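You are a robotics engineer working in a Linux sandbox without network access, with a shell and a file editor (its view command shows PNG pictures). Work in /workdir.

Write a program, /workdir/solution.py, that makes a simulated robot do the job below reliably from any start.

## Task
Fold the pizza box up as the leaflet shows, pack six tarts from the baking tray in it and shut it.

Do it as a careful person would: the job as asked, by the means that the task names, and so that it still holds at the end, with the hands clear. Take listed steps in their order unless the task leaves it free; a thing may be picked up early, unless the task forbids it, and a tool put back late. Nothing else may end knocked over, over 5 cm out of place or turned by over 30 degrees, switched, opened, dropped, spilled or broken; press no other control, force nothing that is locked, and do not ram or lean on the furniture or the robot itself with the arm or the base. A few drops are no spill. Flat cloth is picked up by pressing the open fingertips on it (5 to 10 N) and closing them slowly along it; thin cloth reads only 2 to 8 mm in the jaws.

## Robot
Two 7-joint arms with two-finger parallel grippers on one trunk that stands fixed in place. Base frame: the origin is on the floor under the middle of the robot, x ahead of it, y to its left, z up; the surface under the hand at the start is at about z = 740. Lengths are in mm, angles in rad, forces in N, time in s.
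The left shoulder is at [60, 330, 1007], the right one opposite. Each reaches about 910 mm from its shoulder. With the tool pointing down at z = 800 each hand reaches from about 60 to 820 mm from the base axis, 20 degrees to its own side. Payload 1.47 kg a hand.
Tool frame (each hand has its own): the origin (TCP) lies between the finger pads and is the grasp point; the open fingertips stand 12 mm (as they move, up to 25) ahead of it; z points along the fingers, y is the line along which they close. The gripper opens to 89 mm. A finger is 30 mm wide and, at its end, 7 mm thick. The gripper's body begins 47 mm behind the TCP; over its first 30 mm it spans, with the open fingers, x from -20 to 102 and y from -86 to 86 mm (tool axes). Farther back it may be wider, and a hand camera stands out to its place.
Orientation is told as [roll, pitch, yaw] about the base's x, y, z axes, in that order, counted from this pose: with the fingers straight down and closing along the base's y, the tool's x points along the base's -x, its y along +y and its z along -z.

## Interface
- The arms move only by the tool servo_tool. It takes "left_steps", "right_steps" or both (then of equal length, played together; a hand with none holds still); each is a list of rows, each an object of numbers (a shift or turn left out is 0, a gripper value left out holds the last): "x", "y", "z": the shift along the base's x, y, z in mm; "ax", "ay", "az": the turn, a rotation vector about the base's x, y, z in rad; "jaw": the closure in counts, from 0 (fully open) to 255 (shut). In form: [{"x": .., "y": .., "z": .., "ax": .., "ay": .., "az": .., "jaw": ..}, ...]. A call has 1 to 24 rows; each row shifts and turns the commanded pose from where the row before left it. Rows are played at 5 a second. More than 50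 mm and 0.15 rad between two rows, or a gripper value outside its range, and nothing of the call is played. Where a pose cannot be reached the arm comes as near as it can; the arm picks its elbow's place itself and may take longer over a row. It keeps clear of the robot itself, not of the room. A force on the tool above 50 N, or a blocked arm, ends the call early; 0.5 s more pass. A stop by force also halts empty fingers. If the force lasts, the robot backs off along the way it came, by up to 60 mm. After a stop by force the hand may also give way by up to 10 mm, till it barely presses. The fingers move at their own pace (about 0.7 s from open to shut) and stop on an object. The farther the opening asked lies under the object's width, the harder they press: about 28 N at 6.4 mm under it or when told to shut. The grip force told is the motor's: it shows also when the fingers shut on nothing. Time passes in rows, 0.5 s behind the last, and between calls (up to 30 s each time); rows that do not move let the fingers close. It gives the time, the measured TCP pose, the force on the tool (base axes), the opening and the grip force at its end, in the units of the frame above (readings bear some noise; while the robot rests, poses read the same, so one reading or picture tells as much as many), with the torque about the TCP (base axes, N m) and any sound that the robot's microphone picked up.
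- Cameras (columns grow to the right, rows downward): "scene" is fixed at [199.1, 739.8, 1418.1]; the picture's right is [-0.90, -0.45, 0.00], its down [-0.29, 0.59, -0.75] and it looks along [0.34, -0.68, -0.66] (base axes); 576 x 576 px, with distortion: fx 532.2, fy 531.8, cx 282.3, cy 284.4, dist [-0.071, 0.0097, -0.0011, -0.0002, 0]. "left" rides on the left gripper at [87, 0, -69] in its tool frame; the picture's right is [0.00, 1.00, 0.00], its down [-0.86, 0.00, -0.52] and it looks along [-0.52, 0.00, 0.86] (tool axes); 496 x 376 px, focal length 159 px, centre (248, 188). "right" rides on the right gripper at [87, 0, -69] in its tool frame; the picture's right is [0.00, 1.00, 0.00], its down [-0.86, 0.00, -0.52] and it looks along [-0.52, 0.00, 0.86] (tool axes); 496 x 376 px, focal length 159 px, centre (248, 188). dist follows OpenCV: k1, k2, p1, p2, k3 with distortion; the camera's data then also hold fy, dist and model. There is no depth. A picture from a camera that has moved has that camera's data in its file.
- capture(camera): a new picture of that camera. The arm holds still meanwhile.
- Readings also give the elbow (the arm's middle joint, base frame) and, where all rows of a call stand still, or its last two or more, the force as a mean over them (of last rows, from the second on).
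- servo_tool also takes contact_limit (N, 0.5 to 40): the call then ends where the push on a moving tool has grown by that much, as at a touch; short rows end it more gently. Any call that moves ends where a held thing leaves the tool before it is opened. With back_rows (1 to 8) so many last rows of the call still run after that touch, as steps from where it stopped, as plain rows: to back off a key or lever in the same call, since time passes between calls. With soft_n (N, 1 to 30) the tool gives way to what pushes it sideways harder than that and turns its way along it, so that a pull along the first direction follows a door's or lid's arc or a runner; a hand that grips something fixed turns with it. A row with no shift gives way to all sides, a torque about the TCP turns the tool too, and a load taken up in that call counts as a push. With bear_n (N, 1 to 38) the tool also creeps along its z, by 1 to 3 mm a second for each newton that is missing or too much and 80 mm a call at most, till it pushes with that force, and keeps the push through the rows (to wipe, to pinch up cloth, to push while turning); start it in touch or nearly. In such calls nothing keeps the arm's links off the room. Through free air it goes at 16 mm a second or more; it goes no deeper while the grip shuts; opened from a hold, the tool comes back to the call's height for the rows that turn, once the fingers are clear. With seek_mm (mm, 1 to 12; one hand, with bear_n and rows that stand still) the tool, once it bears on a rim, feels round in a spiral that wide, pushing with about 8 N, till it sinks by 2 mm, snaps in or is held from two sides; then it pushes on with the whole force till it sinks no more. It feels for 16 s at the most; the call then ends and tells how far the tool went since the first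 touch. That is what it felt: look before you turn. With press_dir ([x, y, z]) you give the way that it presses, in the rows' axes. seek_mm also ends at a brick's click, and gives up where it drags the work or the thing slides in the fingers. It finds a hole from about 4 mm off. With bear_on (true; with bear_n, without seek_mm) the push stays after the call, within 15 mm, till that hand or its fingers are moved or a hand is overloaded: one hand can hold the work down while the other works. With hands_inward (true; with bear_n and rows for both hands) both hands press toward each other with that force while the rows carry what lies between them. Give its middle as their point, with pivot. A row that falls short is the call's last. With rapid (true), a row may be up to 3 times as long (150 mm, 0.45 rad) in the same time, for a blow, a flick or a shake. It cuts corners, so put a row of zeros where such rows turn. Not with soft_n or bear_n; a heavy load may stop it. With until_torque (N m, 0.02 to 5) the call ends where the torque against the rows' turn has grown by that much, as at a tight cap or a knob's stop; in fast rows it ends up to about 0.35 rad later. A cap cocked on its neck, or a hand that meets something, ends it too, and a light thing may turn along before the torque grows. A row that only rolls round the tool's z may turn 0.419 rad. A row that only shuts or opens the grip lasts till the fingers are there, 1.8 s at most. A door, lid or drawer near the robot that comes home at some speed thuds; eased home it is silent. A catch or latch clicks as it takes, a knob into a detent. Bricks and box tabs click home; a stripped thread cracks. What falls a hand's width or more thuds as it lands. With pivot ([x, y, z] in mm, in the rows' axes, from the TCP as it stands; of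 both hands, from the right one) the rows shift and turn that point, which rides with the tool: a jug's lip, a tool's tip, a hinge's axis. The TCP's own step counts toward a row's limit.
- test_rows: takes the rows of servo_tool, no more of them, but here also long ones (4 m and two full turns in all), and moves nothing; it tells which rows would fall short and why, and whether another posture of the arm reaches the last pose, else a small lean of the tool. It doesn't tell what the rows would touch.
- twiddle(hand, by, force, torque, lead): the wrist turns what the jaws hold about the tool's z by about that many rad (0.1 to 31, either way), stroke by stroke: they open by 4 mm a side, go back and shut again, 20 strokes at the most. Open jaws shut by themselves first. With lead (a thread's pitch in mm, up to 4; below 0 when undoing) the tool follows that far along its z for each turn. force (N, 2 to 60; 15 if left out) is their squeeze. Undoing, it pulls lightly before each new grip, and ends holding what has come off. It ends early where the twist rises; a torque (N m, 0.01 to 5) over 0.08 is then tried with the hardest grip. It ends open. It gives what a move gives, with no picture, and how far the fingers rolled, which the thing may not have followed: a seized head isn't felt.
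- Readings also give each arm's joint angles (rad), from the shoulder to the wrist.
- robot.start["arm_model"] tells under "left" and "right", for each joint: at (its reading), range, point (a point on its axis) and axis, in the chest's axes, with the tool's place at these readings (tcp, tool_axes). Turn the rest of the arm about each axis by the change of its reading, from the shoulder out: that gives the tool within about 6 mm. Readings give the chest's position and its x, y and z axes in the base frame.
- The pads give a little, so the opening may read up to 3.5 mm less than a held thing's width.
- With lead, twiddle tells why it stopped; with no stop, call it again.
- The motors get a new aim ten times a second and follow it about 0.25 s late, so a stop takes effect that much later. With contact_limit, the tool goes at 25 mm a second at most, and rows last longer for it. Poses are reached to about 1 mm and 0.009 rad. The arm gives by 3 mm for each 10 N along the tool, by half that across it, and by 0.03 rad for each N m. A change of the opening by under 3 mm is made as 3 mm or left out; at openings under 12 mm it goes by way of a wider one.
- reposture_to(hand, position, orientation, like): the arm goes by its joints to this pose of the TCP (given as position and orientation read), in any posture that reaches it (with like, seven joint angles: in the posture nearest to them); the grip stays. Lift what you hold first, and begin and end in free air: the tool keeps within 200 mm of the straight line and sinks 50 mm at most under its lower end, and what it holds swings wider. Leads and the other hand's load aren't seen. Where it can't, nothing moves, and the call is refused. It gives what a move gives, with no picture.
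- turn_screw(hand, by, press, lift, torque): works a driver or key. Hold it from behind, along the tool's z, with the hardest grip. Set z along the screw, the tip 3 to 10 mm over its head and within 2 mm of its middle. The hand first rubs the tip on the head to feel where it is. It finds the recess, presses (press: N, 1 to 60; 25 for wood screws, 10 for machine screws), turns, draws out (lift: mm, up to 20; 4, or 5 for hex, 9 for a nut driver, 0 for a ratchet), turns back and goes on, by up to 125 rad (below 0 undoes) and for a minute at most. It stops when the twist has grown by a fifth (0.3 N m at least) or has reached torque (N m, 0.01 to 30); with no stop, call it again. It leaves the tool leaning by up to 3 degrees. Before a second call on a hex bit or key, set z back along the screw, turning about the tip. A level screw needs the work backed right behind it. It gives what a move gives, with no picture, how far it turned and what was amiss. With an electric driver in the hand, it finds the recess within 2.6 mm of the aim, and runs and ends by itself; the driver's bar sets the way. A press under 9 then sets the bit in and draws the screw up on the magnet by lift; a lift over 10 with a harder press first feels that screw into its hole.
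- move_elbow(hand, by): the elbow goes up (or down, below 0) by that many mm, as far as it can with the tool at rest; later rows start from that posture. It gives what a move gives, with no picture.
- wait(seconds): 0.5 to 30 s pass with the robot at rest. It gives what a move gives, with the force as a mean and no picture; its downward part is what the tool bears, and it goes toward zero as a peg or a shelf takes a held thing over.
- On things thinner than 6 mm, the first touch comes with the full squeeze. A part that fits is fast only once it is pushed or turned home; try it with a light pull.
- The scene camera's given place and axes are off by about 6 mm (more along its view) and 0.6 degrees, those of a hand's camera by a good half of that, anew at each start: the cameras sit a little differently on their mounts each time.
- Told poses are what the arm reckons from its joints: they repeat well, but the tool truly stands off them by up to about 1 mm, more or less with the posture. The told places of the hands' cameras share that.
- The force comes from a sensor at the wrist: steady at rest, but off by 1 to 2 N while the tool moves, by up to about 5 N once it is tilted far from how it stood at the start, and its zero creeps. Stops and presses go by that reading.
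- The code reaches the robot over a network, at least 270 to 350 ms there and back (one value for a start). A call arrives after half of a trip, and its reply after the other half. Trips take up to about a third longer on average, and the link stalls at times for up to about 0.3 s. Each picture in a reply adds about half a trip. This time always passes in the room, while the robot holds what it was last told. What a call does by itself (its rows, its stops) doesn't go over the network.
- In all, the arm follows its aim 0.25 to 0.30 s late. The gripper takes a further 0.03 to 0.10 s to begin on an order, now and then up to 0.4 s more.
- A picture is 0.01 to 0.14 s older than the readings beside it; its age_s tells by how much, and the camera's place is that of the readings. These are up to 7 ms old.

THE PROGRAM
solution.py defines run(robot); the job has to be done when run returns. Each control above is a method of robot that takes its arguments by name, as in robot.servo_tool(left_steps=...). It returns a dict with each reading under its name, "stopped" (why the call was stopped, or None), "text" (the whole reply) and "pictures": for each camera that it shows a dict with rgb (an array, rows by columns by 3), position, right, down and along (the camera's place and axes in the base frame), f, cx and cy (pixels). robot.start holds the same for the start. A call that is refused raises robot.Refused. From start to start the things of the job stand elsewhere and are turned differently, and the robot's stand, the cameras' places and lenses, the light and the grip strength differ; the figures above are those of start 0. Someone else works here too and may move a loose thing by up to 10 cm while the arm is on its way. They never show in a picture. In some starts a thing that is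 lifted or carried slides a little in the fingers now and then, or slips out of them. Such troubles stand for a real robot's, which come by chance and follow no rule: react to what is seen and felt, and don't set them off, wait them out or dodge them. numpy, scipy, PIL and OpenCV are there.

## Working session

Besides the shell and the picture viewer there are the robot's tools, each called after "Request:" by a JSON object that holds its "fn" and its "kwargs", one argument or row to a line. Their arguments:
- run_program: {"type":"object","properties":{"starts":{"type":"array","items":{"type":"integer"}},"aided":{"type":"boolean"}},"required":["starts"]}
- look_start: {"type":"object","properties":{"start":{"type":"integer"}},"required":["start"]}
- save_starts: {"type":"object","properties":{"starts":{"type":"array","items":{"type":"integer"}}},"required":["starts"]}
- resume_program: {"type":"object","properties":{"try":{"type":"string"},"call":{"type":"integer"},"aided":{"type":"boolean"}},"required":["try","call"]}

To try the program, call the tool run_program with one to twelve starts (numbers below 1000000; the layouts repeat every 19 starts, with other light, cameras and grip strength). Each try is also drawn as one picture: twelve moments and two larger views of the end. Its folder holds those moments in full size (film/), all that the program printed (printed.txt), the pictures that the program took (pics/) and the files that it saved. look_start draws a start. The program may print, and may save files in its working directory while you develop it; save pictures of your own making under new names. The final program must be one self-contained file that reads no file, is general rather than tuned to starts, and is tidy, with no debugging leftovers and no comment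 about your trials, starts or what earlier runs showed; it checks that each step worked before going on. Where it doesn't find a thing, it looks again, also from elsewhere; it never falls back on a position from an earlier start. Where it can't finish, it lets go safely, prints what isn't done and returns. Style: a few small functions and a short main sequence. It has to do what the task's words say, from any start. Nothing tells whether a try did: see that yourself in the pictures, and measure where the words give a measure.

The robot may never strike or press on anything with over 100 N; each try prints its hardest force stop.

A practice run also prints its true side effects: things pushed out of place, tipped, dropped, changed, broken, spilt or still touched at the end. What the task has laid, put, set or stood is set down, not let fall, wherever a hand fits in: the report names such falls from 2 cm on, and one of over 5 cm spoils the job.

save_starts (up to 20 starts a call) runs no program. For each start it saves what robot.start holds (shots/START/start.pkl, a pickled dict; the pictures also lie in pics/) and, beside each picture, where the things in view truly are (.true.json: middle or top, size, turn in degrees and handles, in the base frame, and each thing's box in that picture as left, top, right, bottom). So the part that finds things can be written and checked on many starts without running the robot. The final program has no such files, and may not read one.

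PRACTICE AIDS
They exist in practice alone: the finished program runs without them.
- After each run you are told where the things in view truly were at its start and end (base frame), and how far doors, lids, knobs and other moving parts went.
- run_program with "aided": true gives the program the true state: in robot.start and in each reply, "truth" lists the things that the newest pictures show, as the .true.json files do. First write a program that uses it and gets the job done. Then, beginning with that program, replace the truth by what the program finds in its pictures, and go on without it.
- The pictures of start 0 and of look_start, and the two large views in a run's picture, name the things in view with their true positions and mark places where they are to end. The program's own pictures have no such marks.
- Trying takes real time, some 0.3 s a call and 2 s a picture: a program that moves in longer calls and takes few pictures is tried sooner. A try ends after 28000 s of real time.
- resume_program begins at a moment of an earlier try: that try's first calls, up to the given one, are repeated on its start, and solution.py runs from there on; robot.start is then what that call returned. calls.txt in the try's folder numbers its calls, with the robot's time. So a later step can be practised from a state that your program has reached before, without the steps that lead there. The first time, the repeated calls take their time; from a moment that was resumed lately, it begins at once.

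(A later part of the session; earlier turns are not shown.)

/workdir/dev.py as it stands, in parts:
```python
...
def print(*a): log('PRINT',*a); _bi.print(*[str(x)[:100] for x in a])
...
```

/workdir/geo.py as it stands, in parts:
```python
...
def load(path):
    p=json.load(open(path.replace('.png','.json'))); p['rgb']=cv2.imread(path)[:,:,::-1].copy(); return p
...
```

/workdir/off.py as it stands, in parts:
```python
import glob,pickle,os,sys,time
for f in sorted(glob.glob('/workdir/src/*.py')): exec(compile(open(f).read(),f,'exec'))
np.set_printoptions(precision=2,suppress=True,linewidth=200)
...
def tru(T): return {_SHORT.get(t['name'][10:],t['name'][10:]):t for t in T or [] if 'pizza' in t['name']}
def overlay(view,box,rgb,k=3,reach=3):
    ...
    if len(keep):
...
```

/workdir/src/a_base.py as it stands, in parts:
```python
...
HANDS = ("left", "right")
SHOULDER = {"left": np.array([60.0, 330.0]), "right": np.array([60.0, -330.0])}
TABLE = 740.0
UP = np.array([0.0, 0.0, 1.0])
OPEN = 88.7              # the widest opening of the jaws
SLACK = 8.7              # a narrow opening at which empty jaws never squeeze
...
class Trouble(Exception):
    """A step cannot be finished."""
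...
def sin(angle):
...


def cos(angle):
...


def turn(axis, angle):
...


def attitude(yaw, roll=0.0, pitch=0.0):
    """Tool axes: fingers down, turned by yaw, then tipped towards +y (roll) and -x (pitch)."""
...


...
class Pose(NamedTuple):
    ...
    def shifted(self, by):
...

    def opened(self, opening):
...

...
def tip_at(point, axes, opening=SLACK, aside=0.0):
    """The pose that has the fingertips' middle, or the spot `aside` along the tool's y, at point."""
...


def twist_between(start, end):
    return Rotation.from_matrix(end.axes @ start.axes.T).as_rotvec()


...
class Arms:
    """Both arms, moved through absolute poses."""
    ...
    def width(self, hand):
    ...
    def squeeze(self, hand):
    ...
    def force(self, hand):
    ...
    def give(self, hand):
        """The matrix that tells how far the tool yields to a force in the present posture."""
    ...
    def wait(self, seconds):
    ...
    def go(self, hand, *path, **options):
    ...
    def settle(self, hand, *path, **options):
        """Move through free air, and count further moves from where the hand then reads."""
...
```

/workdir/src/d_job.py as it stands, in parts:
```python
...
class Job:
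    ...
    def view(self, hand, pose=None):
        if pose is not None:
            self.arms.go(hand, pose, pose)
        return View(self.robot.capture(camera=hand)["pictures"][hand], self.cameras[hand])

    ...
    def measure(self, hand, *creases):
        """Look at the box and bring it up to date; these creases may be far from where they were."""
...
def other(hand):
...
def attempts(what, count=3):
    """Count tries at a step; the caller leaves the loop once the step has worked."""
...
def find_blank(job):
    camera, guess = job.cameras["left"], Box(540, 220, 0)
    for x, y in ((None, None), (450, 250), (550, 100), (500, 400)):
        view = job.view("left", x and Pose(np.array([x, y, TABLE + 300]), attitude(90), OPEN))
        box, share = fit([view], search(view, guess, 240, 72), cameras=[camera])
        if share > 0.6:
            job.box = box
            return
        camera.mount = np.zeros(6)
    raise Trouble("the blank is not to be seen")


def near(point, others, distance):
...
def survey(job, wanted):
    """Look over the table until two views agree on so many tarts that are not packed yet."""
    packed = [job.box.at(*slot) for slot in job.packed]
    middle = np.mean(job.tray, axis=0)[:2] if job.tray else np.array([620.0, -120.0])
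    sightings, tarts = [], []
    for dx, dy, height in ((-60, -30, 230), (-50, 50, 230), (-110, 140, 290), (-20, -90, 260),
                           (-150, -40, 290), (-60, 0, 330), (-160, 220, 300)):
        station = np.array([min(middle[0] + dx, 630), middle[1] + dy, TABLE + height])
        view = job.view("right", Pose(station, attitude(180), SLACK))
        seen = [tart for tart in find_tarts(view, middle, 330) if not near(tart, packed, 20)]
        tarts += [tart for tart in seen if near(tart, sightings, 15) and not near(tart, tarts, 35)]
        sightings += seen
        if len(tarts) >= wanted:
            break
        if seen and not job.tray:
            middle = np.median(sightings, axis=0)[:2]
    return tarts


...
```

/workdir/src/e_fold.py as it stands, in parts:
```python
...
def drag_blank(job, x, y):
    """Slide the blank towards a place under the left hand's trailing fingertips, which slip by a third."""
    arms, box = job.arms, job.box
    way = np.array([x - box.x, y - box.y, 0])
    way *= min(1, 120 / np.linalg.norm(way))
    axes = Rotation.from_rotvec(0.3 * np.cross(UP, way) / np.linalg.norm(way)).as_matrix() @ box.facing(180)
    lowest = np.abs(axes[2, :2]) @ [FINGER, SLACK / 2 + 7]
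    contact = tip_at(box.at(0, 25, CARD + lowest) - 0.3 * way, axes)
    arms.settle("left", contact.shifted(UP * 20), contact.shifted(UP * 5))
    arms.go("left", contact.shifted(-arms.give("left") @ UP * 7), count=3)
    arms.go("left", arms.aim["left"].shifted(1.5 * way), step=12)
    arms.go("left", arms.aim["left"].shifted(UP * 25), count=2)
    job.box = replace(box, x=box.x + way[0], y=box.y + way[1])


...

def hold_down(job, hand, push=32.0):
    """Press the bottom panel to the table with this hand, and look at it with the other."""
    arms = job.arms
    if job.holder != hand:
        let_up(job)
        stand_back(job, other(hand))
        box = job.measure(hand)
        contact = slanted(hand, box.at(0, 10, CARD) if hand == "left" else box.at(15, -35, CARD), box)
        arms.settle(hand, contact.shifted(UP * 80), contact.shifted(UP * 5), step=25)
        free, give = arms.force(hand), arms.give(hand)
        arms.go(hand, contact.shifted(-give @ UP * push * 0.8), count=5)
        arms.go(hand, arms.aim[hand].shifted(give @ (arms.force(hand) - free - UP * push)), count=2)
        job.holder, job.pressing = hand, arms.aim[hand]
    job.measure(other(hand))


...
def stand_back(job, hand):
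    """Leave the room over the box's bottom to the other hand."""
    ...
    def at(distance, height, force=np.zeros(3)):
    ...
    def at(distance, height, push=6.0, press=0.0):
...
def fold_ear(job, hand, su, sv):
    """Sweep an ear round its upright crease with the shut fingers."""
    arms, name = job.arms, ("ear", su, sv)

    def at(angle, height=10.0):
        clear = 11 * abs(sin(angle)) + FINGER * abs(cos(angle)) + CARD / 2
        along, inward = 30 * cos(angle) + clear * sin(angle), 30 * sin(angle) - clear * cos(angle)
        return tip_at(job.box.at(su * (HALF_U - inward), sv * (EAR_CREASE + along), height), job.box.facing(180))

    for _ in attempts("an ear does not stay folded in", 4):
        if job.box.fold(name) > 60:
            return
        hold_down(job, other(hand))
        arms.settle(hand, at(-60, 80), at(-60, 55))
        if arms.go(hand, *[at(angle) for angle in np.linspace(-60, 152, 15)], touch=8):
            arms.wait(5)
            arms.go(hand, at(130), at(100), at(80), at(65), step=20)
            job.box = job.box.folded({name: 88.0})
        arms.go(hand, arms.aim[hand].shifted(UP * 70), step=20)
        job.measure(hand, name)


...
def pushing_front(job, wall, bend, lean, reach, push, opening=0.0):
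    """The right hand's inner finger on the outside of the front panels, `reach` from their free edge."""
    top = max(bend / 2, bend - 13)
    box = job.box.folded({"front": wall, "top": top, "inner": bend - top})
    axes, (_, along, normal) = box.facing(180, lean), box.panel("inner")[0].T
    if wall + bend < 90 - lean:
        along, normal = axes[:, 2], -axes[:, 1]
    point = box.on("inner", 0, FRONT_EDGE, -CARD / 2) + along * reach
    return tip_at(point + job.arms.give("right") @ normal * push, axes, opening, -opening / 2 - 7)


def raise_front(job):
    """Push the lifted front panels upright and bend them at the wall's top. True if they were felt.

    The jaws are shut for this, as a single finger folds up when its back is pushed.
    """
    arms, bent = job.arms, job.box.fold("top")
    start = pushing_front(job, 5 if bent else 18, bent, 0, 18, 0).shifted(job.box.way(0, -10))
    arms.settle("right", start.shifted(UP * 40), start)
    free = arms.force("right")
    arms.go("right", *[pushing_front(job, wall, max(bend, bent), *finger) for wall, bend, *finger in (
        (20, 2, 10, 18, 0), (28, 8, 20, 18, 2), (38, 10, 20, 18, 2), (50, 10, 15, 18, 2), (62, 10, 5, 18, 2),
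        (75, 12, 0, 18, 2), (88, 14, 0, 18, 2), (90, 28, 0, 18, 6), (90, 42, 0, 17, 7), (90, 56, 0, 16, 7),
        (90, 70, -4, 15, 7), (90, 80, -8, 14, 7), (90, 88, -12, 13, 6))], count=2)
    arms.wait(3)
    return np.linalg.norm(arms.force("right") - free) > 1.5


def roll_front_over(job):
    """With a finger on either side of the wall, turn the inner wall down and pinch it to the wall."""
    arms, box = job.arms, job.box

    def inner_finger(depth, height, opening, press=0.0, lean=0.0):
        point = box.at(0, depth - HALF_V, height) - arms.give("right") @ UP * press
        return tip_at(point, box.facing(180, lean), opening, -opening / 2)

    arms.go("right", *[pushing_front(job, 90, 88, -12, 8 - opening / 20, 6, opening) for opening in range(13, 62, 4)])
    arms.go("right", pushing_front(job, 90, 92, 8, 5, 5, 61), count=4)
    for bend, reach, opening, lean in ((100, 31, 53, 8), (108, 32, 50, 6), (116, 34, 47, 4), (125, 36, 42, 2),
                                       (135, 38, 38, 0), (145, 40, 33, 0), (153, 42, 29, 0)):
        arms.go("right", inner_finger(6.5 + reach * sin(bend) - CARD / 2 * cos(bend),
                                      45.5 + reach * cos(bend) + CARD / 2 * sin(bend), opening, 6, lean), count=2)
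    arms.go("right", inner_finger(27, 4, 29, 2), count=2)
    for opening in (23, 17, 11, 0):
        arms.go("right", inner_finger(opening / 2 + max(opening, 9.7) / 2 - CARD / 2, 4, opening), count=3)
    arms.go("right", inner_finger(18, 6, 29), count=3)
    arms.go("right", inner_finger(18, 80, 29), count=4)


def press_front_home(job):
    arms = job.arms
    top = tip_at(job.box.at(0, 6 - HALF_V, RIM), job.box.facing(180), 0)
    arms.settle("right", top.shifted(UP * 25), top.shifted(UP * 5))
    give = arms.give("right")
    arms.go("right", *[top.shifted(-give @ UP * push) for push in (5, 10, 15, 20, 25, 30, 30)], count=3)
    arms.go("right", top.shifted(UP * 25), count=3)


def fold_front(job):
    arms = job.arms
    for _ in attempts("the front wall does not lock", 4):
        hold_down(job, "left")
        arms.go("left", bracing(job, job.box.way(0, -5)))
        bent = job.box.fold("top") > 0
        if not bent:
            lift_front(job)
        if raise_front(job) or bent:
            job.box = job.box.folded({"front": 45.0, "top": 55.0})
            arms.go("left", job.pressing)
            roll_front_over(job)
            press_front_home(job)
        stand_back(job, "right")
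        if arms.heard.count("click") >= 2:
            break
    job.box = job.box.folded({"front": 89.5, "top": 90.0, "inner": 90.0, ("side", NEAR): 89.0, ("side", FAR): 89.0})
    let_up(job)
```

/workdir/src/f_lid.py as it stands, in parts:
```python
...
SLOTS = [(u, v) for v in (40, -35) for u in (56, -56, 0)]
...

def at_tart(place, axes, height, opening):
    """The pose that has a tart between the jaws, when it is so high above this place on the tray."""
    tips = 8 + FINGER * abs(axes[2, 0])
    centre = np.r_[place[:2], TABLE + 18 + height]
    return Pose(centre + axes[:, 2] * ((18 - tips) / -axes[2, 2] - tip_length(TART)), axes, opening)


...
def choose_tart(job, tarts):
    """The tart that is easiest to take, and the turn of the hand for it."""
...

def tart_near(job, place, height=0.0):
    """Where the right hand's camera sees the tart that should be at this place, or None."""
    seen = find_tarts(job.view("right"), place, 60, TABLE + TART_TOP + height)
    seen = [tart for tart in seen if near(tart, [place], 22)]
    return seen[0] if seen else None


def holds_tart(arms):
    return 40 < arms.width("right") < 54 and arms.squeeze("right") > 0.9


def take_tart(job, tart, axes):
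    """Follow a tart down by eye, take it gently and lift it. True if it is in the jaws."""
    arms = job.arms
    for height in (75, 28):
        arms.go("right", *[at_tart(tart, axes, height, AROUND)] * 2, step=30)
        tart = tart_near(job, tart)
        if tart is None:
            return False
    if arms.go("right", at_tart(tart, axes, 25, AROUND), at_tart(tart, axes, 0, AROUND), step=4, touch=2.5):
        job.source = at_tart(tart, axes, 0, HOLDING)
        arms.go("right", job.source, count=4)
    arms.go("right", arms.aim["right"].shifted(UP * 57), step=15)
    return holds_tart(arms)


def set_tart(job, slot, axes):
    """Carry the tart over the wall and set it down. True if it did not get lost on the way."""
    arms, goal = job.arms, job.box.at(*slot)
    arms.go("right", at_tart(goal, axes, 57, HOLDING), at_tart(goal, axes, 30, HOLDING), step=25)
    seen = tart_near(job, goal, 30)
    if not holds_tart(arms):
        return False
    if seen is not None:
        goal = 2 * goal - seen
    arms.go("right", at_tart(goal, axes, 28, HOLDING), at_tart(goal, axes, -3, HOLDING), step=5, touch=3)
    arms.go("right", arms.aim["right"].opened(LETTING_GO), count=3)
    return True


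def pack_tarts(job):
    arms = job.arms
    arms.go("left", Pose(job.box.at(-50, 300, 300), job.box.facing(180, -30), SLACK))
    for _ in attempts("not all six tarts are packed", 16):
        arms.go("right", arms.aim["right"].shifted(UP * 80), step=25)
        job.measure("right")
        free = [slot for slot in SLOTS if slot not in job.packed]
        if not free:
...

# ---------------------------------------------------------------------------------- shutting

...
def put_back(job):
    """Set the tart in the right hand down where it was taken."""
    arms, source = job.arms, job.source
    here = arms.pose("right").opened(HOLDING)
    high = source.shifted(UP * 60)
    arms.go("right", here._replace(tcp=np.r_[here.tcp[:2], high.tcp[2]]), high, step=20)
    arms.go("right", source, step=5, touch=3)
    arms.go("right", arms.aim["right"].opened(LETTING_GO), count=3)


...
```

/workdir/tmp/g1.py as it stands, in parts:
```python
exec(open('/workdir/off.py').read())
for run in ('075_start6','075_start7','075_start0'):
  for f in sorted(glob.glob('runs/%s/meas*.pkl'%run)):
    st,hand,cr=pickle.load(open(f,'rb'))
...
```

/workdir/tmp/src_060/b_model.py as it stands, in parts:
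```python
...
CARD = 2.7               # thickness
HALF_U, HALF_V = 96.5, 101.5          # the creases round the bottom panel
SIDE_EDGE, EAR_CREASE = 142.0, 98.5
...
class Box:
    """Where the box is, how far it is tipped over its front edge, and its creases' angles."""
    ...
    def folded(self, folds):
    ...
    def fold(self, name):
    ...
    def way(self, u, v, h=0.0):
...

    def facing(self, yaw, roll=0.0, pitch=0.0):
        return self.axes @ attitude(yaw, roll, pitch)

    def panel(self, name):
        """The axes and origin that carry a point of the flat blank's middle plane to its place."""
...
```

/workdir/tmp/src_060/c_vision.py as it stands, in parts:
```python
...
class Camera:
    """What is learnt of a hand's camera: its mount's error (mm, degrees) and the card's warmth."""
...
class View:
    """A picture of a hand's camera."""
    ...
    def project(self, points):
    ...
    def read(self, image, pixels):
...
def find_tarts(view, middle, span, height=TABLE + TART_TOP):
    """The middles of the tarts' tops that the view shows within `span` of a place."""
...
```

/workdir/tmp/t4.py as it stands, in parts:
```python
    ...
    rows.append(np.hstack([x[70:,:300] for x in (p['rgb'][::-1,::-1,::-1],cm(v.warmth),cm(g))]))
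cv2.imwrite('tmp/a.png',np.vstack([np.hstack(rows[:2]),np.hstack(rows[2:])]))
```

```bash
cd /workdir && python3 - <<'E'
p='src/a_base.py'; s=open(p).read()
s=s.replace('''SHOULDER = {"left": np.array([60.0, 330.0]), "right": np.array([60.0, -330.0])}
''','''SHOULDER = {"left": np.array([60.0, 330.0, 1007.0]), "right": np.array([60.0, -330.0, 1007.0])}
WRIST, REACH = 265.0, 695.0           # from the TCP back to the wrist, and at most from there to the shoulder
''')
s=s.replace('''def twist_between(''','''def leant(axes, towards, angle):
    """These tool axes with the fingers tipped towards a level direction."""
    hinge = np.cross(towards, UP)
    return Rotation.from_rotvec(np.radians(angle) * hinge / np.linalg.norm(hinge)).as_matrix() @ axes


def reaching(hand, pose):
    """This pose, leant about its fingertips as far as it takes to be within the arm's reach."""
    for angle in range(31):
        trial = tip_at(pose.tip, leant(pose.axes, pose.tip - SHOULDER[hand], angle), pose.opening)
        if np.linalg.norm(trial.tcp - WRIST * trial.axes[:, 2] - SHOULDER[hand]) < REACH:
            break
    return trial


def twist_between(''')
open(p,'w').write(s)

p='src/d_job.py'; s=open(p).read()
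s=s.replace('''            self.arms.go(hand, pose, pose)
''','''            self.arms.go(hand, *[reaching(hand, pose)] * 2)
''')
s=s.replace('''    for x, y in ((None, None), (450, 250), (550, 100), (500, 400)):
        view = job.view("left", x and Pose(np.array([x, y, TABLE + 300]), attitude(90), OPEN))
''','''    stations = [Pose(np.array([x, y, TABLE + 300]), attitude(90), OPEN) for x, y in ((450, 250), (550, 100), (500, 400))]
    for station in [None] + stations:
        view = job.view("left", station)
''')
s=s.replace('''    """Look over the table until two views agree on so many tarts that are not packed yet."""
    packed = [job.box.at(*slot) for slot in job.packed]
''','''    """Look over the table until two views agree on so many tarts outside the box."""
''')
s=s.replace("if not near(tart, packed, 20)]","if not job.box.holds(tart)]")
open(p,'w').write(s)

p='src/b_model.py'; s=open(p).read()
s=s.replace('''    def facing(self''','''    def holds(self, point):
        """Whether a point lies over the bottom panel."""
        return np.abs((point - self.at(0, 0)) @ self.axes)[:2].max() < HALF_U

    def facing(self''')
open(p,'w').write(s)

p='src/e_fold.py'; s=open(p).read()
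s=s.replace('''    axes = Rotation.from_rotvec(0.3 * np.cross(UP, way) / np.linalg.norm(way)).as_matrix() @ box.facing(180)
''','''    axes = leant(box.facing(180), -way, 17)
''')
s=s.replace('''def hold_down(job, hand, push=32.0):
    """Press the bottom panel to the table with this hand, and look at it with the other."""''','''def hold_down(job, hand):
    """Press the bottom panel to the table with this hand, and look at it with the other."""''')
s=s.replace('''        free, give = arms.force(hand), arms.give(hand)
        arms.go(hand, contact.shifted(-give''','''        free, give = arms.force(hand), arms.give(hand)
        push = min(32, 26 / give[2, 2])          # an arm that yields much farther counts as blocked
        arms.go(hand, contact.shifted(-give''')
s=s.replace('''        return tip_at(job.box.at(su * (HALF_U - inward), sv * (EAR_CREASE + along), height), job.box.facing(180))
''','''        point = job.box.at(su * (HALF_U - inward), sv * (EAR_CREASE + along), height)
        return reaching(hand, tip_at(point, job.box.facing(180)))
''')
s=s.replace('''(90, 42, 0, 17, 7), (90, 56, 0, 16, 7),
        (90, 70, -4, 15, 7), (90, 80, -8, 14, 7), (90, 88, -12, 13, 6))], count=2)''','''(90, 40, 2, 17, 7), (90, 52, 4, 16, 7),
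        (90, 63, 5, 14, 7), (90, 73, 5, 13, 6))], count=2)''')
s=s.replace("pushing_front(job, 90, 88, -12, 8 - opening / 20, 6, opening)","pushing_front(job, 90, 73, 5, 9 - opening / 20, 6, opening)")
s=s.replace('''    arms.go("right", pushing_front(job, 90, 92, 8, 5, 5, 61), count=4)
''','''    arms.go("right", *[pushing_front(job, 90, bend, 8, 5, 5, 61) for bend in (82, 92)], count=2)
''')
s=s.replace('''        arms.go(hand, arms.aim[hand].shifted(UP * 70), step=20)
        job.measure(hand, name)''','''        arms.go(hand, reaching(hand, arms.aim[hand].shifted(UP * 70)), step=20)
        job.measure(hand, name)''')
open(p,'w').write(s)

p='src/f_lid.py'; s=open(p).read()
a=s.index('SLOTS = '); b=s.index('def at_tart')
s=s[:a]+'''SLOTS = [(56, 50), (-56, 50), (0, 30), (56, -25), (-56, -25), (0, -45)]
AROUND, HOLDING, LETTING_GO = 70.0, 44.5, 60.0      # the jaws' openings at a tart
CARRIED = 55.0           # a tart lifted so high clears the walls


def tart_axes(*places):
    """Fingers down, leaning away from the robot as far as it takes to reach all these places."""
    for lean in (0, 8, 16, 24, 32):
        axes = attitude(180, 0, -lean)
        wrists = [at_tart(place, axes, 75, AROUND).tcp - WRIST * axes[:, 2] for place in places]
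        if all(np.linalg.norm(wrist - SHOULDER["right"]) < REACH for wrist in wrists):
            break
    return axes


'''+s[b:]
a=s.index('def tart_near'); b=s.index('# ---------------------------------------------------------------------------------- shutting')
s=s[:a]+'''def holds_tart(arms):
    return 38 < arms.width("right") < 54 and arms.squeeze("right") > 0.9


def take_tart(job, tart, axes):
    """Follow a tart down by eye, take it gently and lift it. True if the jaws were shut on it."""
    arms = job.arms
    for height in (75, 28):
        arms.go("right", *[at_tart(tart, axes, height, AROUND)] * 2, step=30)
        seen = [found for found in find_tarts(job.view("right"), tart, 60) if near(found, [tart], 22)]
        if not seen:
            return False
        tart = seen[0]
    if not arms.go("right", at_tart(tart, axes, 25, AROUND), at_tart(tart, axes, 0, AROUND), step=4, touch=2.5):
        return False
    job.source = at_tart(tart, axes, 0, HOLDING)
    arms.go("right", job.source, count=4)
    if not holds_tart(arms):
        arms.go("right", job.source.opened(AROUND), count=3)
        return False
    arms.go("right", job.source.shifted(UP * CARRIED), step=15)
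    return True


def set_tart(job, slots, axes):
    """Set the tart down in the first of these slots that is clear; note it if it was not lost on the way."""
    arms = job.arms
    for slot in slots:
        goal = job.box.at(*slot)
        arms.go("right", *[at_tart(goal, axes, height, HOLDING) for height in (CARRIED, 28)], step=25)
        arms.go("right", at_tart(goal, axes, -3, HOLDING), step=5, touch=3)
        if arms.pose("right").tcp[2] < at_tart(goal, axes, 11, HOLDING).tcp[2] or not holds_tart(arms):
            job.packed += [slot] * holds_tart(arms)
            arms.go("right", arms.aim["right"].opened(LETTING_GO), count=3)
            return
        arms.go("right", at_tart(goal, axes, CARRIED, HOLDING), step=15)
    raise Trouble("there is no room for a tart")


def check_box(job):
    """Look into the box, strike empty slots off the list and return the tarts that lie astray in it."""
    box = job.measure("right")
    inside = [tart for tart in find_tarts(job.view("right"), box.at(0, 0), 130) if box.holds(tart)]
    job.packed = [slot for slot in job.packed if near(box.at(*slot), inside, 16)]
    return [tart for tart in inside if not near(tart, [box.at(*slot) for slot in job.packed], 16)]


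def pack_tarts(job):
    arms = job.arms
    arms.go("left", Pose(job.box.at(-50, 330, 300), job.box.facing(180, -30), SLACK))
    for _ in attempts("not all six tarts are packed", 18):
        pose = arms.aim["right"]
        arms.go("right", pose.shifted(UP * max(0, TABLE + 110 - pose.tcp[2])), step=25)
        astray = check_box(job)
        free = [slot for slot in SLOTS if slot not in job.packed]
        if not free:
            return
        tarts = astray or survey(job, len(free))
        if tarts:
            tart, twist = choose_tart(job, tarts)
            axes = tart_axes(tart, job.box.at(*free[0]))
            if take_tart(job, tart, turn("z", twist) @ axes):
                set_tart(job, free, axes)


'''+s[b:]
s=s.replace("    high = source.shifted(UP * 60)","    high = source.shifted(UP * CARRIED)")
open(p,'w').write(s)
E
./mk
```

```text
(no output)
```

Request:
{"fn": "run_program", "kwargs": {
  "starts": [7,6,0],
  "aided": true
}}

```text
start 7: the program ran to its end; ended at 1751 s after 1003 calls; force stops 0; side effects: none; picture: runs/076_start7/film.png
truly, at the start (base frame, mm): pizza box middle [576.0, 196.0, 741.0], turned -3.0 degrees; tart middle [712.0, -80.0, 754.0], turned -157.0 degrees; pizza box inside top [576.0, 198.0, 743.0], turned -3.0 degrees; tart middle [628.0, -79.0, 754.0], turned 89.0 degrees; tart middle [796.0, -81.0, 754.0], turned -43.0 degrees; tart middle [711.0, -163.0, 754.0], turned -100.0 degrees; tart middle [795.0, -164.0, 754.0], turned 14.0 degrees; tart middle [627.0, -162.0, 754.0], turned 146.0 degrees; pizza box left side middle [457.0, 203.0, 741.0], turned to 0.0 degrees (shut 90.0, open 0.0); pizza box left front ear middle [449.0, 77.0, 741.0], turned to -0.0 degrees (shut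 90.0, open 0.0); pizza box left back ear middle [465.0, 327.0, 741.0], turned to 0.0 degrees (shut 90.0, open 0.0); rinse arm middle [705.0, -310.0, 762.0], turned 0.0 degrees; pizza box inner wall middle [565.0, 21.0, 741.0], turned to 0.0 degrees (shut 90.0, open 0.0); baking tray middle [711.0, -121.0, 744.0], turned 89.0 degrees; wash nozzle middle [595.0, -465.0, 764.0], turned -90.0 degrees; pizza box front wall middle [568.0, 72.0, 741.0], turned to -0.0 degrees (shut 90.0, open 0.0)
truly, at the end (base frame, mm): pizza box middle [437.0, 101.0, 741.0], turned 0.0 degrees; tart middle [495.0, 151.0, 753.0], turned 87.0 degrees; pizza box inside top [437.0, 103.0, 743.0], turned 0.0 degrees; tart middle [383.0, 152.0, 753.0], turned 147.0 degrees; tart middle [434.0, 131.0, 753.0], turned -154.0 degrees; tart middle [494.0, 76.0, 753.0], turned -99.0 degrees; tart middle [385.0, 76.0, 753.0], turned -45.0 degrees; tart middle [439.0, 53.0, 753.0], turned 12.0 degrees; pizza box wall top middle [437.0, 3.0, 786.0], turned to 91.8 degrees (shut 90.0, open 0.0); pizza box right side middle [534.0, 101.0, 764.0], turned to 90.3 degrees (shut 90.0, open 0.0); pizza box inner wall middle [437.0, 7.0, 764.0], turned to 87.3 degrees (shut 90.0, open 0.0); pizza box front wall middle [437.0, -1.0, 764.0], turned to 89.4 degrees (shut 90.0, open 0.0); pizza box right back ear middle [508.0, 202.0, 764.0], turned to 84.9 degrees (shut 90.0, open 0.0); pizza box left side middle [341.0, 101.0, 764.0], turned to 90.4 degrees (shut 90.0, open 0.0); pizza box lid flap middle [437.0, 396.0, 896.0], turned to 60.1 degrees (shut 90.0, open 0.0); pizza box back wall middle [437.0, 223.0, 753.0], turned to 29.7 degrees (shut 90.0, open 0.0)
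truly, parts that move: pizza box left side turns from 90 (shut) to 0 (open) degrees: 0 at the start, 0 to 152.2 on the way, 90.4 at the end; pizza box left front ear turns from 90 (shut) to 0 (open) degrees: -0 at the start, -50.8 to 152.7 on the way, 89.6 at the end; pizza box left back ear turns from 90 (shut) to 0 (open) degrees: 0 at the start, -50.7 to 150.3 on the way, 86.7 at the end; pizza box inner wall turns from 90 (shut) to 0 (open) degrees: 0 at the start, 0 to 109.2 on the way, 87.3 at the end; pizza box front wall turns from 90 (shut) to 0 (open) degrees: -0 at the start, -0 to 90.7 on the way, 89.4 at the end; pizza box wall top turns from 90 (shut) to 0 (open) degrees: 0 at the start, 0 to 98.3 on the way, 91.8 at the end; pizza box right front ear turns from 90 (shut) to 0 (open) degrees: -0 at the start, -73.8 to 152.9 on the way, 89.6 at the end; pizza box back wall turns from 90 (shut) to 0 (open) degrees: -0 at the start, -2.4 to 29.9 on the way, 29.7 at the end
Letting go: not all six tarts are packed
Letting go: not all six tarts are packed
Letting go: not all six tarts are packed

start 6: the program ran to its end; ended at 1152 s after 548 calls; force stops 0; side effects: none; picture: runs/076_start6/film.png
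truly, at the start (base frame, mm): pizza box middle [474.0, 272.0, 742.0], turned 39.0 degrees; tart middle [678.0, 34.0, 754.0], turned -37.0 degrees; pizza box inside top [473.0, 273.0, 743.0], turned 39.0 degrees; tart middle [511.0, 20.0, 754.0], turned 95.0 degrees; tart middle [602.0, -55.0, 754.0], turned -94.0 degrees; tart middle [518.0, -63.0, 754.0], turned 152.0 degrees; tart middle [595.0, 27.0, 754.0], turned -151.0 degrees; tart middle [686.0, -48.0, 754.0], turned 20.0 degrees; rinse arm middle [605.0, -210.0, 762.0], turned 0.0 degrees; pizza box left side middle [381.0, 196.0, 742.0], turned to 0.0 degrees (shut 90.0, open 0.0); baking tray middle [598.0, -14.0, 744.0], turned 95.0 degrees; pizza box left back ear middle [303.0, 292.0, 742.0], turned to 0.0 degrees (shut 90.0, open 0.0); wash arm middle [605.0, -285.0, 764.0], turned 0.0 degrees; pizza box back wall middle [395.0, 368.0, 741.0], turned to -0.0 degrees (shut 90.0, open 0.0); pizza box left front ear middle [462.0, 99.0, 742.0], turned to 0.0 degrees (shut 90.0, open 0.0); pizza box front wall middle [552.0, 176.0, 741.0], turned to -0.0 degrees (shut 90.0, open 0.0)
truly, at the end (base frame, mm): pizza box middle [478.0, 327.0, 741.0], turned -13.0 degrees; tart middle [678.0, 34.0, 754.0], turned -37.0 degrees; pizza box inside top [478.0, 329.0, 743.0], turned -13.0 degrees; tart middle [511.0, 20.0, 754.0], turned 95.0 degrees; tart middle [602.0, -55.0, 754.0], turned -94.0 degrees; tart middle [518.0, -63.0, 754.0], turned 152.0 degrees; tart middle [595.0, 27.0, 754.0], turned -151.0 degrees; tart middle [686.0, -48.0, 754.0], turned 20.0 degrees; pizza box left back ear middle [430.0, 440.0, 764.0], turned to 85.9 degrees (shut 90.0, open 0.0); pizza box right back ear middle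 [569.0, 408.0, 764.0], turned to 88.5 degrees (shut 90.0, open 0.0); pizza box back wall middle [505.0, 448.0, 742.0], turned to 0.1 degrees (shut 90.0, open 0.0); pizza box left side middle [383.0, 348.0, 764.0], turned to 89.7 degrees (shut 90.0, open 0.0); pizza box right side middle [572.0, 306.0, 764.0], turned to 90.2 degrees (shut 90.0, open 0.0); pizza box inner wall middle [448.0, 195.0, 776.0], turned to 57.9 degrees (shut 90.0, open 0.0); pizza box wall top middle [446.0, 184.0, 755.0], turned to 54.2 degrees (shut 90.0, open 0.0); pizza box lid middle [531.0, 564.0, 742.0], turned to -0.1 degrees (shut 90.0, open 0.0)
truly, parts that move: pizza box left side turns from 90 (shut) to 0 (open) degrees: 0 at the start, 0 to 153.3 on the way, 89.7 at the end; pizza box left back ear turns from 90 (shut) to 0 (open) degrees: 0 at the start, -54.6 to 148.2 on the way, 85.9 at the end; pizza box back wall turns from 90 (shut) to 0 (open) degrees: -0 at the start, -0 to 0.3 on the way, 0.1 at the end; pizza box left front ear turns from 90 (shut) to 0 (open) degrees: 0 at the start, -54.6 to 149.1 on the way, 87.3 at the end; pizza box front wall turns from 90 (shut) to 0 (open) degrees: -0 at the start, -0.2 to 90.7 on the way, 12.8 at the end; pizza box inner wall turns from 90 (shut) to 0 (open) degrees: 0 at the start, 0 to 101.9 on the way, 57.9 at the end; pizza box wall top turns from 90 (shut) to 0 (open) degrees: -0 at the start, -0 to 98.4 on the way, 54.2 at the end; pizza box right front ear turns from 90 (shut) to 0 (open) degrees: -0 at the start, -75 to 154.2 on the way, 90.2 at the end
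Letting go: the front wall does not lock
Letting go: the front wall does not lock
Letting go: the front wall does not lock

start 0: the program ran to its end; ended at 1616 s after 983 calls; force stops 0; side effects: none; picture: runs/076_start0/film.png
truly, at the start (base frame, mm): pizza box middle [590.0, 131.0, 741.0], turned 0.0 degrees; tart middle [659.0, -205.0, 754.0], turned 14.0 degrees; pizza box inside top [590.0, 132.0, 743.0], turned 0.0 degrees; tart middle [661.0, -122.0, 754.0], turned -43.0 degrees; tart middle [493.0, -118.0, 754.0], turned 89.0 degrees; tart middle [577.0, -120.0, 754.0], turned -157.0 degrees; tart middle [491.0, -201.0, 754.0], turned 146.0 degrees; tart middle [575.0, -203.0, 754.0], turned -100.0 degrees; pizza box left side middle [471.0, 130.0, 741.0], turned to 0.0 degrees (shut 90.0, open 0.0); baking tray middle [576.0, -162.0, 744.0], turned 89.0 degrees; pizza box left front ear middle [472.0, 3.0, 741.0], turned to -0.0 degrees (shut 90.0, open 0.0); pizza box left back ear middle [471.0, 254.0, 741.0], turned to 0.0 degrees (shut 90.0, open 0.0); rinse arm middle [655.0, -360.0, 762.0], turned 0.0 degrees; wash nozzle middle [545.0, -515.0, 764.0], turned -90.0 degrees; wash arm middle [655.0, -435.0, 764.0], turned 0.0 degrees; pizza box front wall middle [591.0, 6.0, 741.0], turned to -0.0 degrees (shut 90.0, open 0.0)
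truly, at the end (base frame, mm): pizza box middle [437.0, 61.0, 741.0], turned 0.0 degrees; tart middle [490.0, 110.0, 753.0], turned 146.0 degrees; pizza box inside top [437.0, 63.0, 743.0], turned 0.0 degrees; tart middle [378.0, 111.0, 753.0], turned 87.0 degrees; tart middle [435.0, 89.0, 753.0], turned -99.0 degrees; tart middle [489.0, 33.0, 753.0], turned -157.0 degrees; tart middle [380.0, 34.0, 753.0], turned 10.0 degrees; tart middle [438.0, 13.0, 753.0], turned -44.0 degrees; pizza box wall top middle [436.0, -38.0, 786.0], turned to 92.5 degrees (shut 90.0, open 0.0); pizza box right side middle [533.0, 60.0, 764.0], turned to 90.2 degrees (shut 90.0, open 0.0); pizza box left side middle [340.0, 62.0, 764.0], turned to 90.3 degrees (shut 90.0, open 0.0); pizza box right back ear middle [508.0, 161.0, 764.0], turned to 85.1 degrees (shut 90.0, open 0.0); pizza box left back ear middle [366.0, 161.0, 764.0], turned to 86.7 degrees (shut 90.0, open 0.0); pizza box back wall middle [438.0, 182.0, 752.0], turned to 28.8 degrees (shut 90.0, open 0.0); pizza box inner wall middle [436.0, -34.0, 764.0], turned to 86.6 degrees (shut 90.0, open 0.0); pizza box front wall middle [436.0, -41.0, 764.0], turned to 89.4 degrees (shut 90.0, open 0.0)
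truly, parts that move: pizza box left side turns from 90 (shut) to 0 (open) degrees: 0 at the start, 0 to 152.9 on the way, 90.3 at the end; pizza box left front ear turns from 90 (shut) to 0 (open) degrees: -0 at the start, -53.4 to 150.9 on the way, 89.6 at the end; pizza box left back ear turns from 90 (shut) to 0 (open) degrees: 0 at the start, -53.3 to 150.6 on the way, 86.7 at the end; pizza box front wall turns from 90 (shut) to 0 (open) degrees: -0 at the start, -0 to 90.7 on the way, 89.4 at the end; pizza box inner wall turns from 90 (shut) to 0 (open) degrees: 0 at the start, 0 to 109.4 on the way, 86.6 at the end; pizza box wall top turns from 90 (shut) to 0 (open) degrees: 0 at the start, 0 to 98.5 on the way, 92.5 at the end; pizza box right front ear turns from 90 (shut) to 0 (open) degrees: -0 at the start, -72.9 to 152.7 on the way, 89.6 at the end; pizza box back wall turns from 90 (shut) to 0 (open) degrees: -0 at the start, -2.3 to 28.9 on the way, 28.8 at the end
Letting go: not all six tarts are packed
Letting go: not all six tarts are packed
Letting go: not all six tarts are packed
```

```bash
cd /workdir && ./sm
```

```text
## /workdir/runs/076_start0 0@0 1@30 2@74 3@118 4@153 5@183 6@224 7@227 
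PRINT Letting go: not all six tarts are packed
PRINT Letting go: not all six tarts are packed
PRINT Letting go: not all six tarts are packed
=== FAIL Traceback (most recent call last):
## /workdir/runs/076_start6 0@0 1@82 2@138 3@190 
PRINT Letting go: the front wall does not lock
PRINT Letting go: the front wall does not lock
PRINT Letting go: the front wall does not lock
=== FAIL Traceback (most recent call last):
## /workdir/runs/076_start7 0@0 1@44 2@88 3@132 4@166 5@196 6@237 7@240 
PRINT Letting go: not all six tarts are packed
PRINT Letting go: not all six tarts are packed
PRINT Letting go: not all six tarts are packed
=== FAIL Traceback (most recent call last):
```

```bash
cd /workdir && W=130 ./lg 076 6 | awk '/=== STEP 3/,0' | sed -n '11,38p'; cat > tmp/t5.py <<'E'
exec(open('/workdir/off.py').read())
run=sorted(glob.glob('runs/%s*'%sys.argv[1]))[0]; ims=[]
for f in sorted(glob.glob(run+'/meas*.pkl')):
    st,hand,cr=pickle.load(open(f,'rb')); n=int(f.split('meas')[1][:-4])
    if not (int(sys.argv[2])<n<int(sys.argv[3])): continue
    pic,T=pickle.load(open(run+'/cap%03d.pkl'%(n+3),'rb')); box=Box(*st['box'])
    v=View(pic,Camera(*st['cameras']['right']))
    tr=[np.array(t['centre']) for t in T if t['name']=='tart' and box.holds(np.array(t['centre']))]
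    seen=[t for t in find_tarts(v,box.at(0,0),130) if box.holds(t)]
    print(n,len(tr),len(seen),[(t-min(tr,key=lambda c:np.linalg.norm(c-t)))[:2].round().tolist() if tr else t for t in seen])
    last=(v,box,pic)
v,box,pic=last
steps=np.arange(-130,131.);grid=np.stack(np.broadcast_arrays(box.x+steps[:,None],box.y+steps,763.),-1); px=v.project(grid)
a=v.read(v.rgb,px)[...,::-1]; w=v.read(v.warmth,px)
cv2.imwrite('tmp/a.png',cv2.resize(np.hstack([a,np.repeat(np.clip(128+w*300,0,255)[...,None],3,2)]).astype('u1'),None,fx=2,fy=2))
E
python3 tmp/t5.py 076_start7 240 380
```

```text
199  R 424,89,823 F0,0,0 w36.0    IW=1 WT=1
200  R 434,125,775 F0,0,0 w0.0    FW=26
201  R 461,255,823 F-0,-4,3 w0.0    FW=91 IW=13 LF=93 RF=92 WT=56
202 wait    IW=11
203  L 482,355,771 F-2,1,36 w8.4    
204  R 456,233,816 F0,0,3 w61.6    IW=9 WT=61
205  R 456,235,800 F0,0,4 w62.0    WT=82
206  R 457,237,797 F0,0,4 w53.6 g0.9    LS=90 RF=90 WT=91
207  R 457,239,795 F0,0,4 w51.6 g0.8    WT=96
208  R 458,243,792 F0,1,6 w48.8 g1.3    IW=14 WT=98
209  R 458,246,789 F0,2,6 w43.6 g1.6    IW=22
210  R 459,246,784 F0,2,6 w39.6    IW=36 LF=91
211  R 459,245,776 F0,0,0 w34.0 STOP row 2 (right): held thing left tool; comman   IW=44
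212  L 482,356,771 F-1,0,36 w8.4 R 459,244,776 F0,3,3 w33.6    
213  R 458,242,772 F0,3,4 w29.2    IW=53
214  R 459,243,771 F-1,1,4 w29.6    
215  R 459,241,770 F-1,2,3 w25.6    FW=89 IW=60
216  R 458,239,770 F0,4,2 w23.2    IW=70 WT=91
217  R 458,237,771 F2,7,1 w18.0    IW=89 WT=78
218  R 458,237,771 F2,8,0 w16.8    IW=93 WT=76
219  R 458,233,771 F0,0,0 w29.2    IW=101 WT=72
220  R 457,233,844 F0,0,0 w29.2    FW=52 IW=55 WT=57
221  R 458,235,817 F0,0,0 w0.0    LF=88
222  R 457,236,810 F1,0,29 w0.0    IW=62 LF=91 RF=93 WT=60
223  R 459,237,837 F0,0,0 w0.0    IW=55 RF=89 WT=57
224  R 416,140,894 F0,1,0 w10.0    LF=88
225  R 416,232,889 F0,0,0 w10.0    
226 cap right    
242 0 0 []
260 1 1 [[-3.0, -1.0]]
279 2 2 [[-7.0, 6.0], [-3.0, -3.0]]
297 3 1 [[-7.0, 6.0]]
333 4 2 [[-4.0, 2.0], [-6.0, 6.0]]
355 4 3 [[-7.0, 5.0], [-3.0, -0.0], [4.0, -3.0]]
373 4 3 [[-7.0, 6.0], [-3.0, 1.0], [4.0, -4.0]]
```

View /workdir/tmp/a.png

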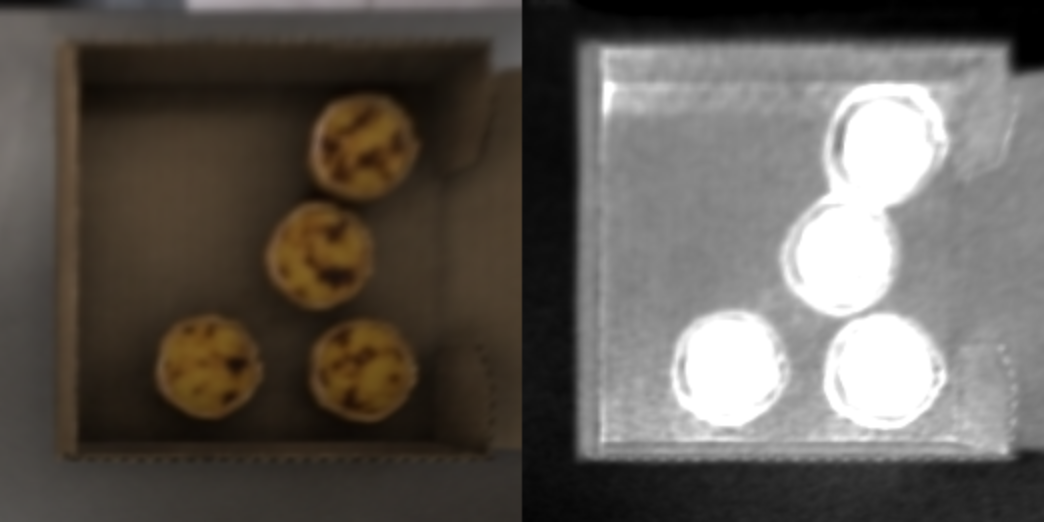

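```bash
cd /workdir && python3 - <<'E'
p='src/e_fold.py'; s=open(p).read()
a=s.index('def raise_front'); b=s.index('def press_front_home')
s=s[:a]+'''def raise_front(job):
    """Push the lifted front panels upright, bend them at the wall's top and open the jaws over it.

    The jaws are shut for the push, as a single finger folds up when its back is pushed.
    Returns False if the panels were not felt.
    """
    arms = job.arms
    start = pushing_front(job, 18, 0, 0, 18, 0).shifted(job.box.way(0, -10))
    arms.settle("right", start.shifted(UP * 40), start)
    free = arms.force("right")
    arms.go("right", *[pushing_front(job, *stage) for stage in (
        (20, 2, 10, 18, 0), (28, 8, 20, 18, 2), (38, 10, 20, 18, 2), (50, 10, 15, 18, 2), (62, 10, 5, 18, 2),
        (75, 12, 0, 18, 2), (88, 14, 0, 18, 2), (90, 28, 0, 18, 6), (90, 40, 2, 17, 7), (90, 52, 4, 16, 7),
        (90, 63, 5, 14, 7), (90, 73, 5, 13, 6))], count=2)
    arms.wait(3)
    if np.linalg.norm(arms.force("right") - free) < 1.5:
        return False
    job.box = job.box.folded({"front": 50.0, "top": 57.0, "inner": 50.0})
    arms.go("right", *[pushing_front(job, 90, 73, 5, 9 - opening / 20, 6, opening) for opening in range(13, 62, 4)])
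    arms.go("right", *[pushing_front(job, 90, bend, 8, 5, 5, 61) for bend in (82, 92)], count=2)
    return True


def catch_front(job):
    """Push a front that has sprung back upright again with the outer finger, the inner one over its top."""
    box = job.box
    job.arms.go("right", *[tip_at(box.at(0, depth - HALF_V, height), box.facing(180, lean), opening, opening / 2)
                           for depth, height, lean, opening in (
        (-75, 90, 50, 70), (-60, 12, 50, 70), (-35, 12, 50, 70), (-20, 28, 50, 70), (-1, 38, 50, 70),
        (-1, 38, 50, 52), (-1, 38, 30, 46), (-1, 37, 8, 42))], count=3)


def roll_front_over(job):
    """With a finger on either side of the wall, turn the inner wall down and pinch it to the wall."""
    arms, box = job.arms, job.box

    def inner_finger(depth, height, opening, press=0.0, lean=0.0):
        point = box.at(0, depth - HALF_V, height) - arms.give("right") @ UP * press
        return tip_at(point, box.facing(180, lean), opening, -opening / 2)

    for bend, reach, opening, lean in ((100, 31, 53, 8), (108, 32, 50, 6), (116, 34, 47, 4), (125, 36, 42, 2),
                                       (135, 38, 38, 0), (145, 40, 33, 0), (153, 42, 29, 0)):
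        arms.go("right", inner_finger(6.5 + reach * sin(bend) - CARD / 2 * cos(bend),
                                      45.5 + reach * cos(bend) + CARD / 2 * sin(bend), opening, 6, lean), count=2)
    arms.go("right", inner_finger(27, 4, 29, 2), count=2)
    # The fingers rise as they shut, which lifts the tabs over the bottom panel.
    for opening, height in ((23, 4), (17, 6), (11, 9), (0, 11), (0, 14), (0, 18)):
        arms.go("right", inner_finger(opening / 2 + max(opening, 9.7) / 2 - CARD / 2, height, opening), count=3)
        if opening == 0 and arms.width("right") < 11.5:
            break
    arms.go("right", inner_finger(18, height, 29), count=3)
    arms.go("right", inner_finger(18, 80, 29), count=4)


'''+s[b:]
a=s.index('        bent = job.box.fold("top") > 0'); b=s.index('        stand_back(job, "right")\n        if arms.heard')
s=s[:a]+'''        bent = job.box.fold("top") > 0
        (catch_front if bent else lift_front)(job)
        if bent or raise_front(job):
            arms.go("left", job.pressing)
            roll_front_over(job)
            press_front_home(job)
'''+s[b:]
s=s.replace('''    axes, (_, along, normal)''','''    axes, (_, along, normal)''')
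open(p,'w').write(s)
E
cat > tmp/x1.py <<'E'
_go=Arms.go; _st={'n':0}
def roll_front_over(job,_r=roll_front_over):
    _st['n']+=1
    if _st['n']>1: return _r(job)
    def go(self,hand,*p,**k):
        if 1<p[-1].opening<20: return True
        if p[-1].opening==0: return True
        return _go(self,hand,*p,**k)
    Arms.go=go; _r(job); Arms.go=_go
E
./mk "RESUME=('076_start6',3)" "STOP=4" "$(cat tmp/x1.py)"
```

```text
(no output)
```

Request:
{"fn": "resume_program", "kwargs": {
  "try": "076_start6",
  "call": 190,
  "aided": true
}}

```text
start 6: the program ran to its end; ended at 1110 s after 357 calls; force stops 0; side effects: none; picture: runs/077_start6/film.png
truly, at the start (base frame, mm): pizza box middle [474.0, 272.0, 742.0], turned 39.0 degrees; tart middle [678.0, 34.0, 754.0], turned -37.0 degrees; pizza box inside top [473.0, 273.0, 743.0], turned 39.0 degrees; tart middle [511.0, 20.0, 754.0], turned 95.0 degrees; tart middle [602.0, -55.0, 754.0], turned -94.0 degrees; tart middle [518.0, -63.0, 754.0], turned 152.0 degrees; tart middle [595.0, 27.0, 754.0], turned -151.0 degrees; tart middle [686.0, -48.0, 754.0], turned 20.0 degrees; rinse arm middle [605.0, -210.0, 762.0], turned 0.0 degrees; pizza box left side middle [381.0, 196.0, 742.0], turned to 0.0 degrees (shut 90.0, open 0.0); baking tray middle [598.0, -14.0, 744.0], turned 95.0 degrees; pizza box left back ear middle [303.0, 292.0, 742.0], turned to 0.0 degrees (shut 90.0, open 0.0); wash arm middle [605.0, -285.0, 764.0], turned 0.0 degrees; pizza box back wall middle [395.0, 368.0, 741.0], turned to -0.0 degrees (shut 90.0, open 0.0); pizza box left front ear middle [462.0, 99.0, 742.0], turned to 0.0 degrees (shut 90.0, open 0.0); pizza box front wall middle [552.0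, 176.0, 741.0], turned to -0.0 degrees (shut 90.0, open 0.0)
truly, at the end (base frame, mm): pizza box middle [483.0, 331.0, 741.0], turned -12.0 degrees; tart middle [678.0, 34.0, 754.0], turned -37.0 degrees; pizza box inside top [483.0, 333.0, 743.0], turned -12.0 degrees; tart middle [511.0, 20.0, 754.0], turned 95.0 degrees; tart middle [602.0, -55.0, 754.0], turned -94.0 degrees; tart middle [518.0, -63.0, 754.0], turned 152.0 degrees; tart middle [595.0, 27.0, 754.0], turned -151.0 degrees; tart middle [686.0, -48.0, 754.0], turned 20.0 degrees; pizza box left back ear middle [434.0, 444.0, 764.0], turned to 85.9 degrees (shut 90.0, open 0.0); pizza box right back ear middle [573.0, 413.0, 764.0], turned to 88.5 degrees (shut 90.0, open 0.0); pizza box back wall middle [509.0, 453.0, 742.0], turned to 0.2 degrees (shut 90.0, open 0.0); pizza box inner wall middle [460.0, 223.0, 797.0], turned to 33.1 degrees (shut 90.0, open 0.0); pizza box left side middle [389.0, 351.0, 764.0], turned to 90.6 degrees (shut 90.0, open 0.0); pizza box wall top middle [457.0, 205.0, 780.0], turned to 57.0 degrees (shut 90.0, open 0.0); pizza box right side middle [577.0, 311.0, 764.0], turned to 90.7 degrees (shut 90.0, open 0.0); pizza box front wall middle [459.0, 218.0, 759.0], turned to 51.3 degrees (shut 90.0, open 0.0)
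truly, parts that move: pizza box left side turns from 90 (shut) to 0 (open) degrees: 0 at the start, 0 to 153.3 on the way, 90.6 at the end; pizza box left back ear turns from 90 (shut) to 0 (open) degrees: 0 at the start, -54.6 to 148.2 on the way, 85.9 at the end; pizza box back wall turns from 90 (shut) to 0 (open) degrees: -0 at the start, -0 to 0.2 on the way, 0.2 at the end; pizza box left front ear turns from 90 (shut) to 0 (open) degrees: 0 at the start, -54.6 to 149.1 on the way, 87.7 at the end; pizza box front wall turns from 90 (shut) to 0 (open) degrees: -0 at the start, -0 to 90.7 on the way, 51.3 at the end; pizza box inner wall turns from 90 (shut) to 0 (open) degrees: 0 at the start, 0 to 59.8 on the way, 33.1 at the end; pizza box wall top turns from 90 (shut) to 0 (open) degrees: -0 at the start, -0 to 98.5 on the way, 57 at the end; pizza box right front ear turns from 90 (shut) to 0 (open) degrees: -0 at the start, -75 to 154.2 on the way, 90.3 at the end
Letting go: the front wall does not lock
Letting go: the front wall does not lock
Letting go: the front wall does not lock
```

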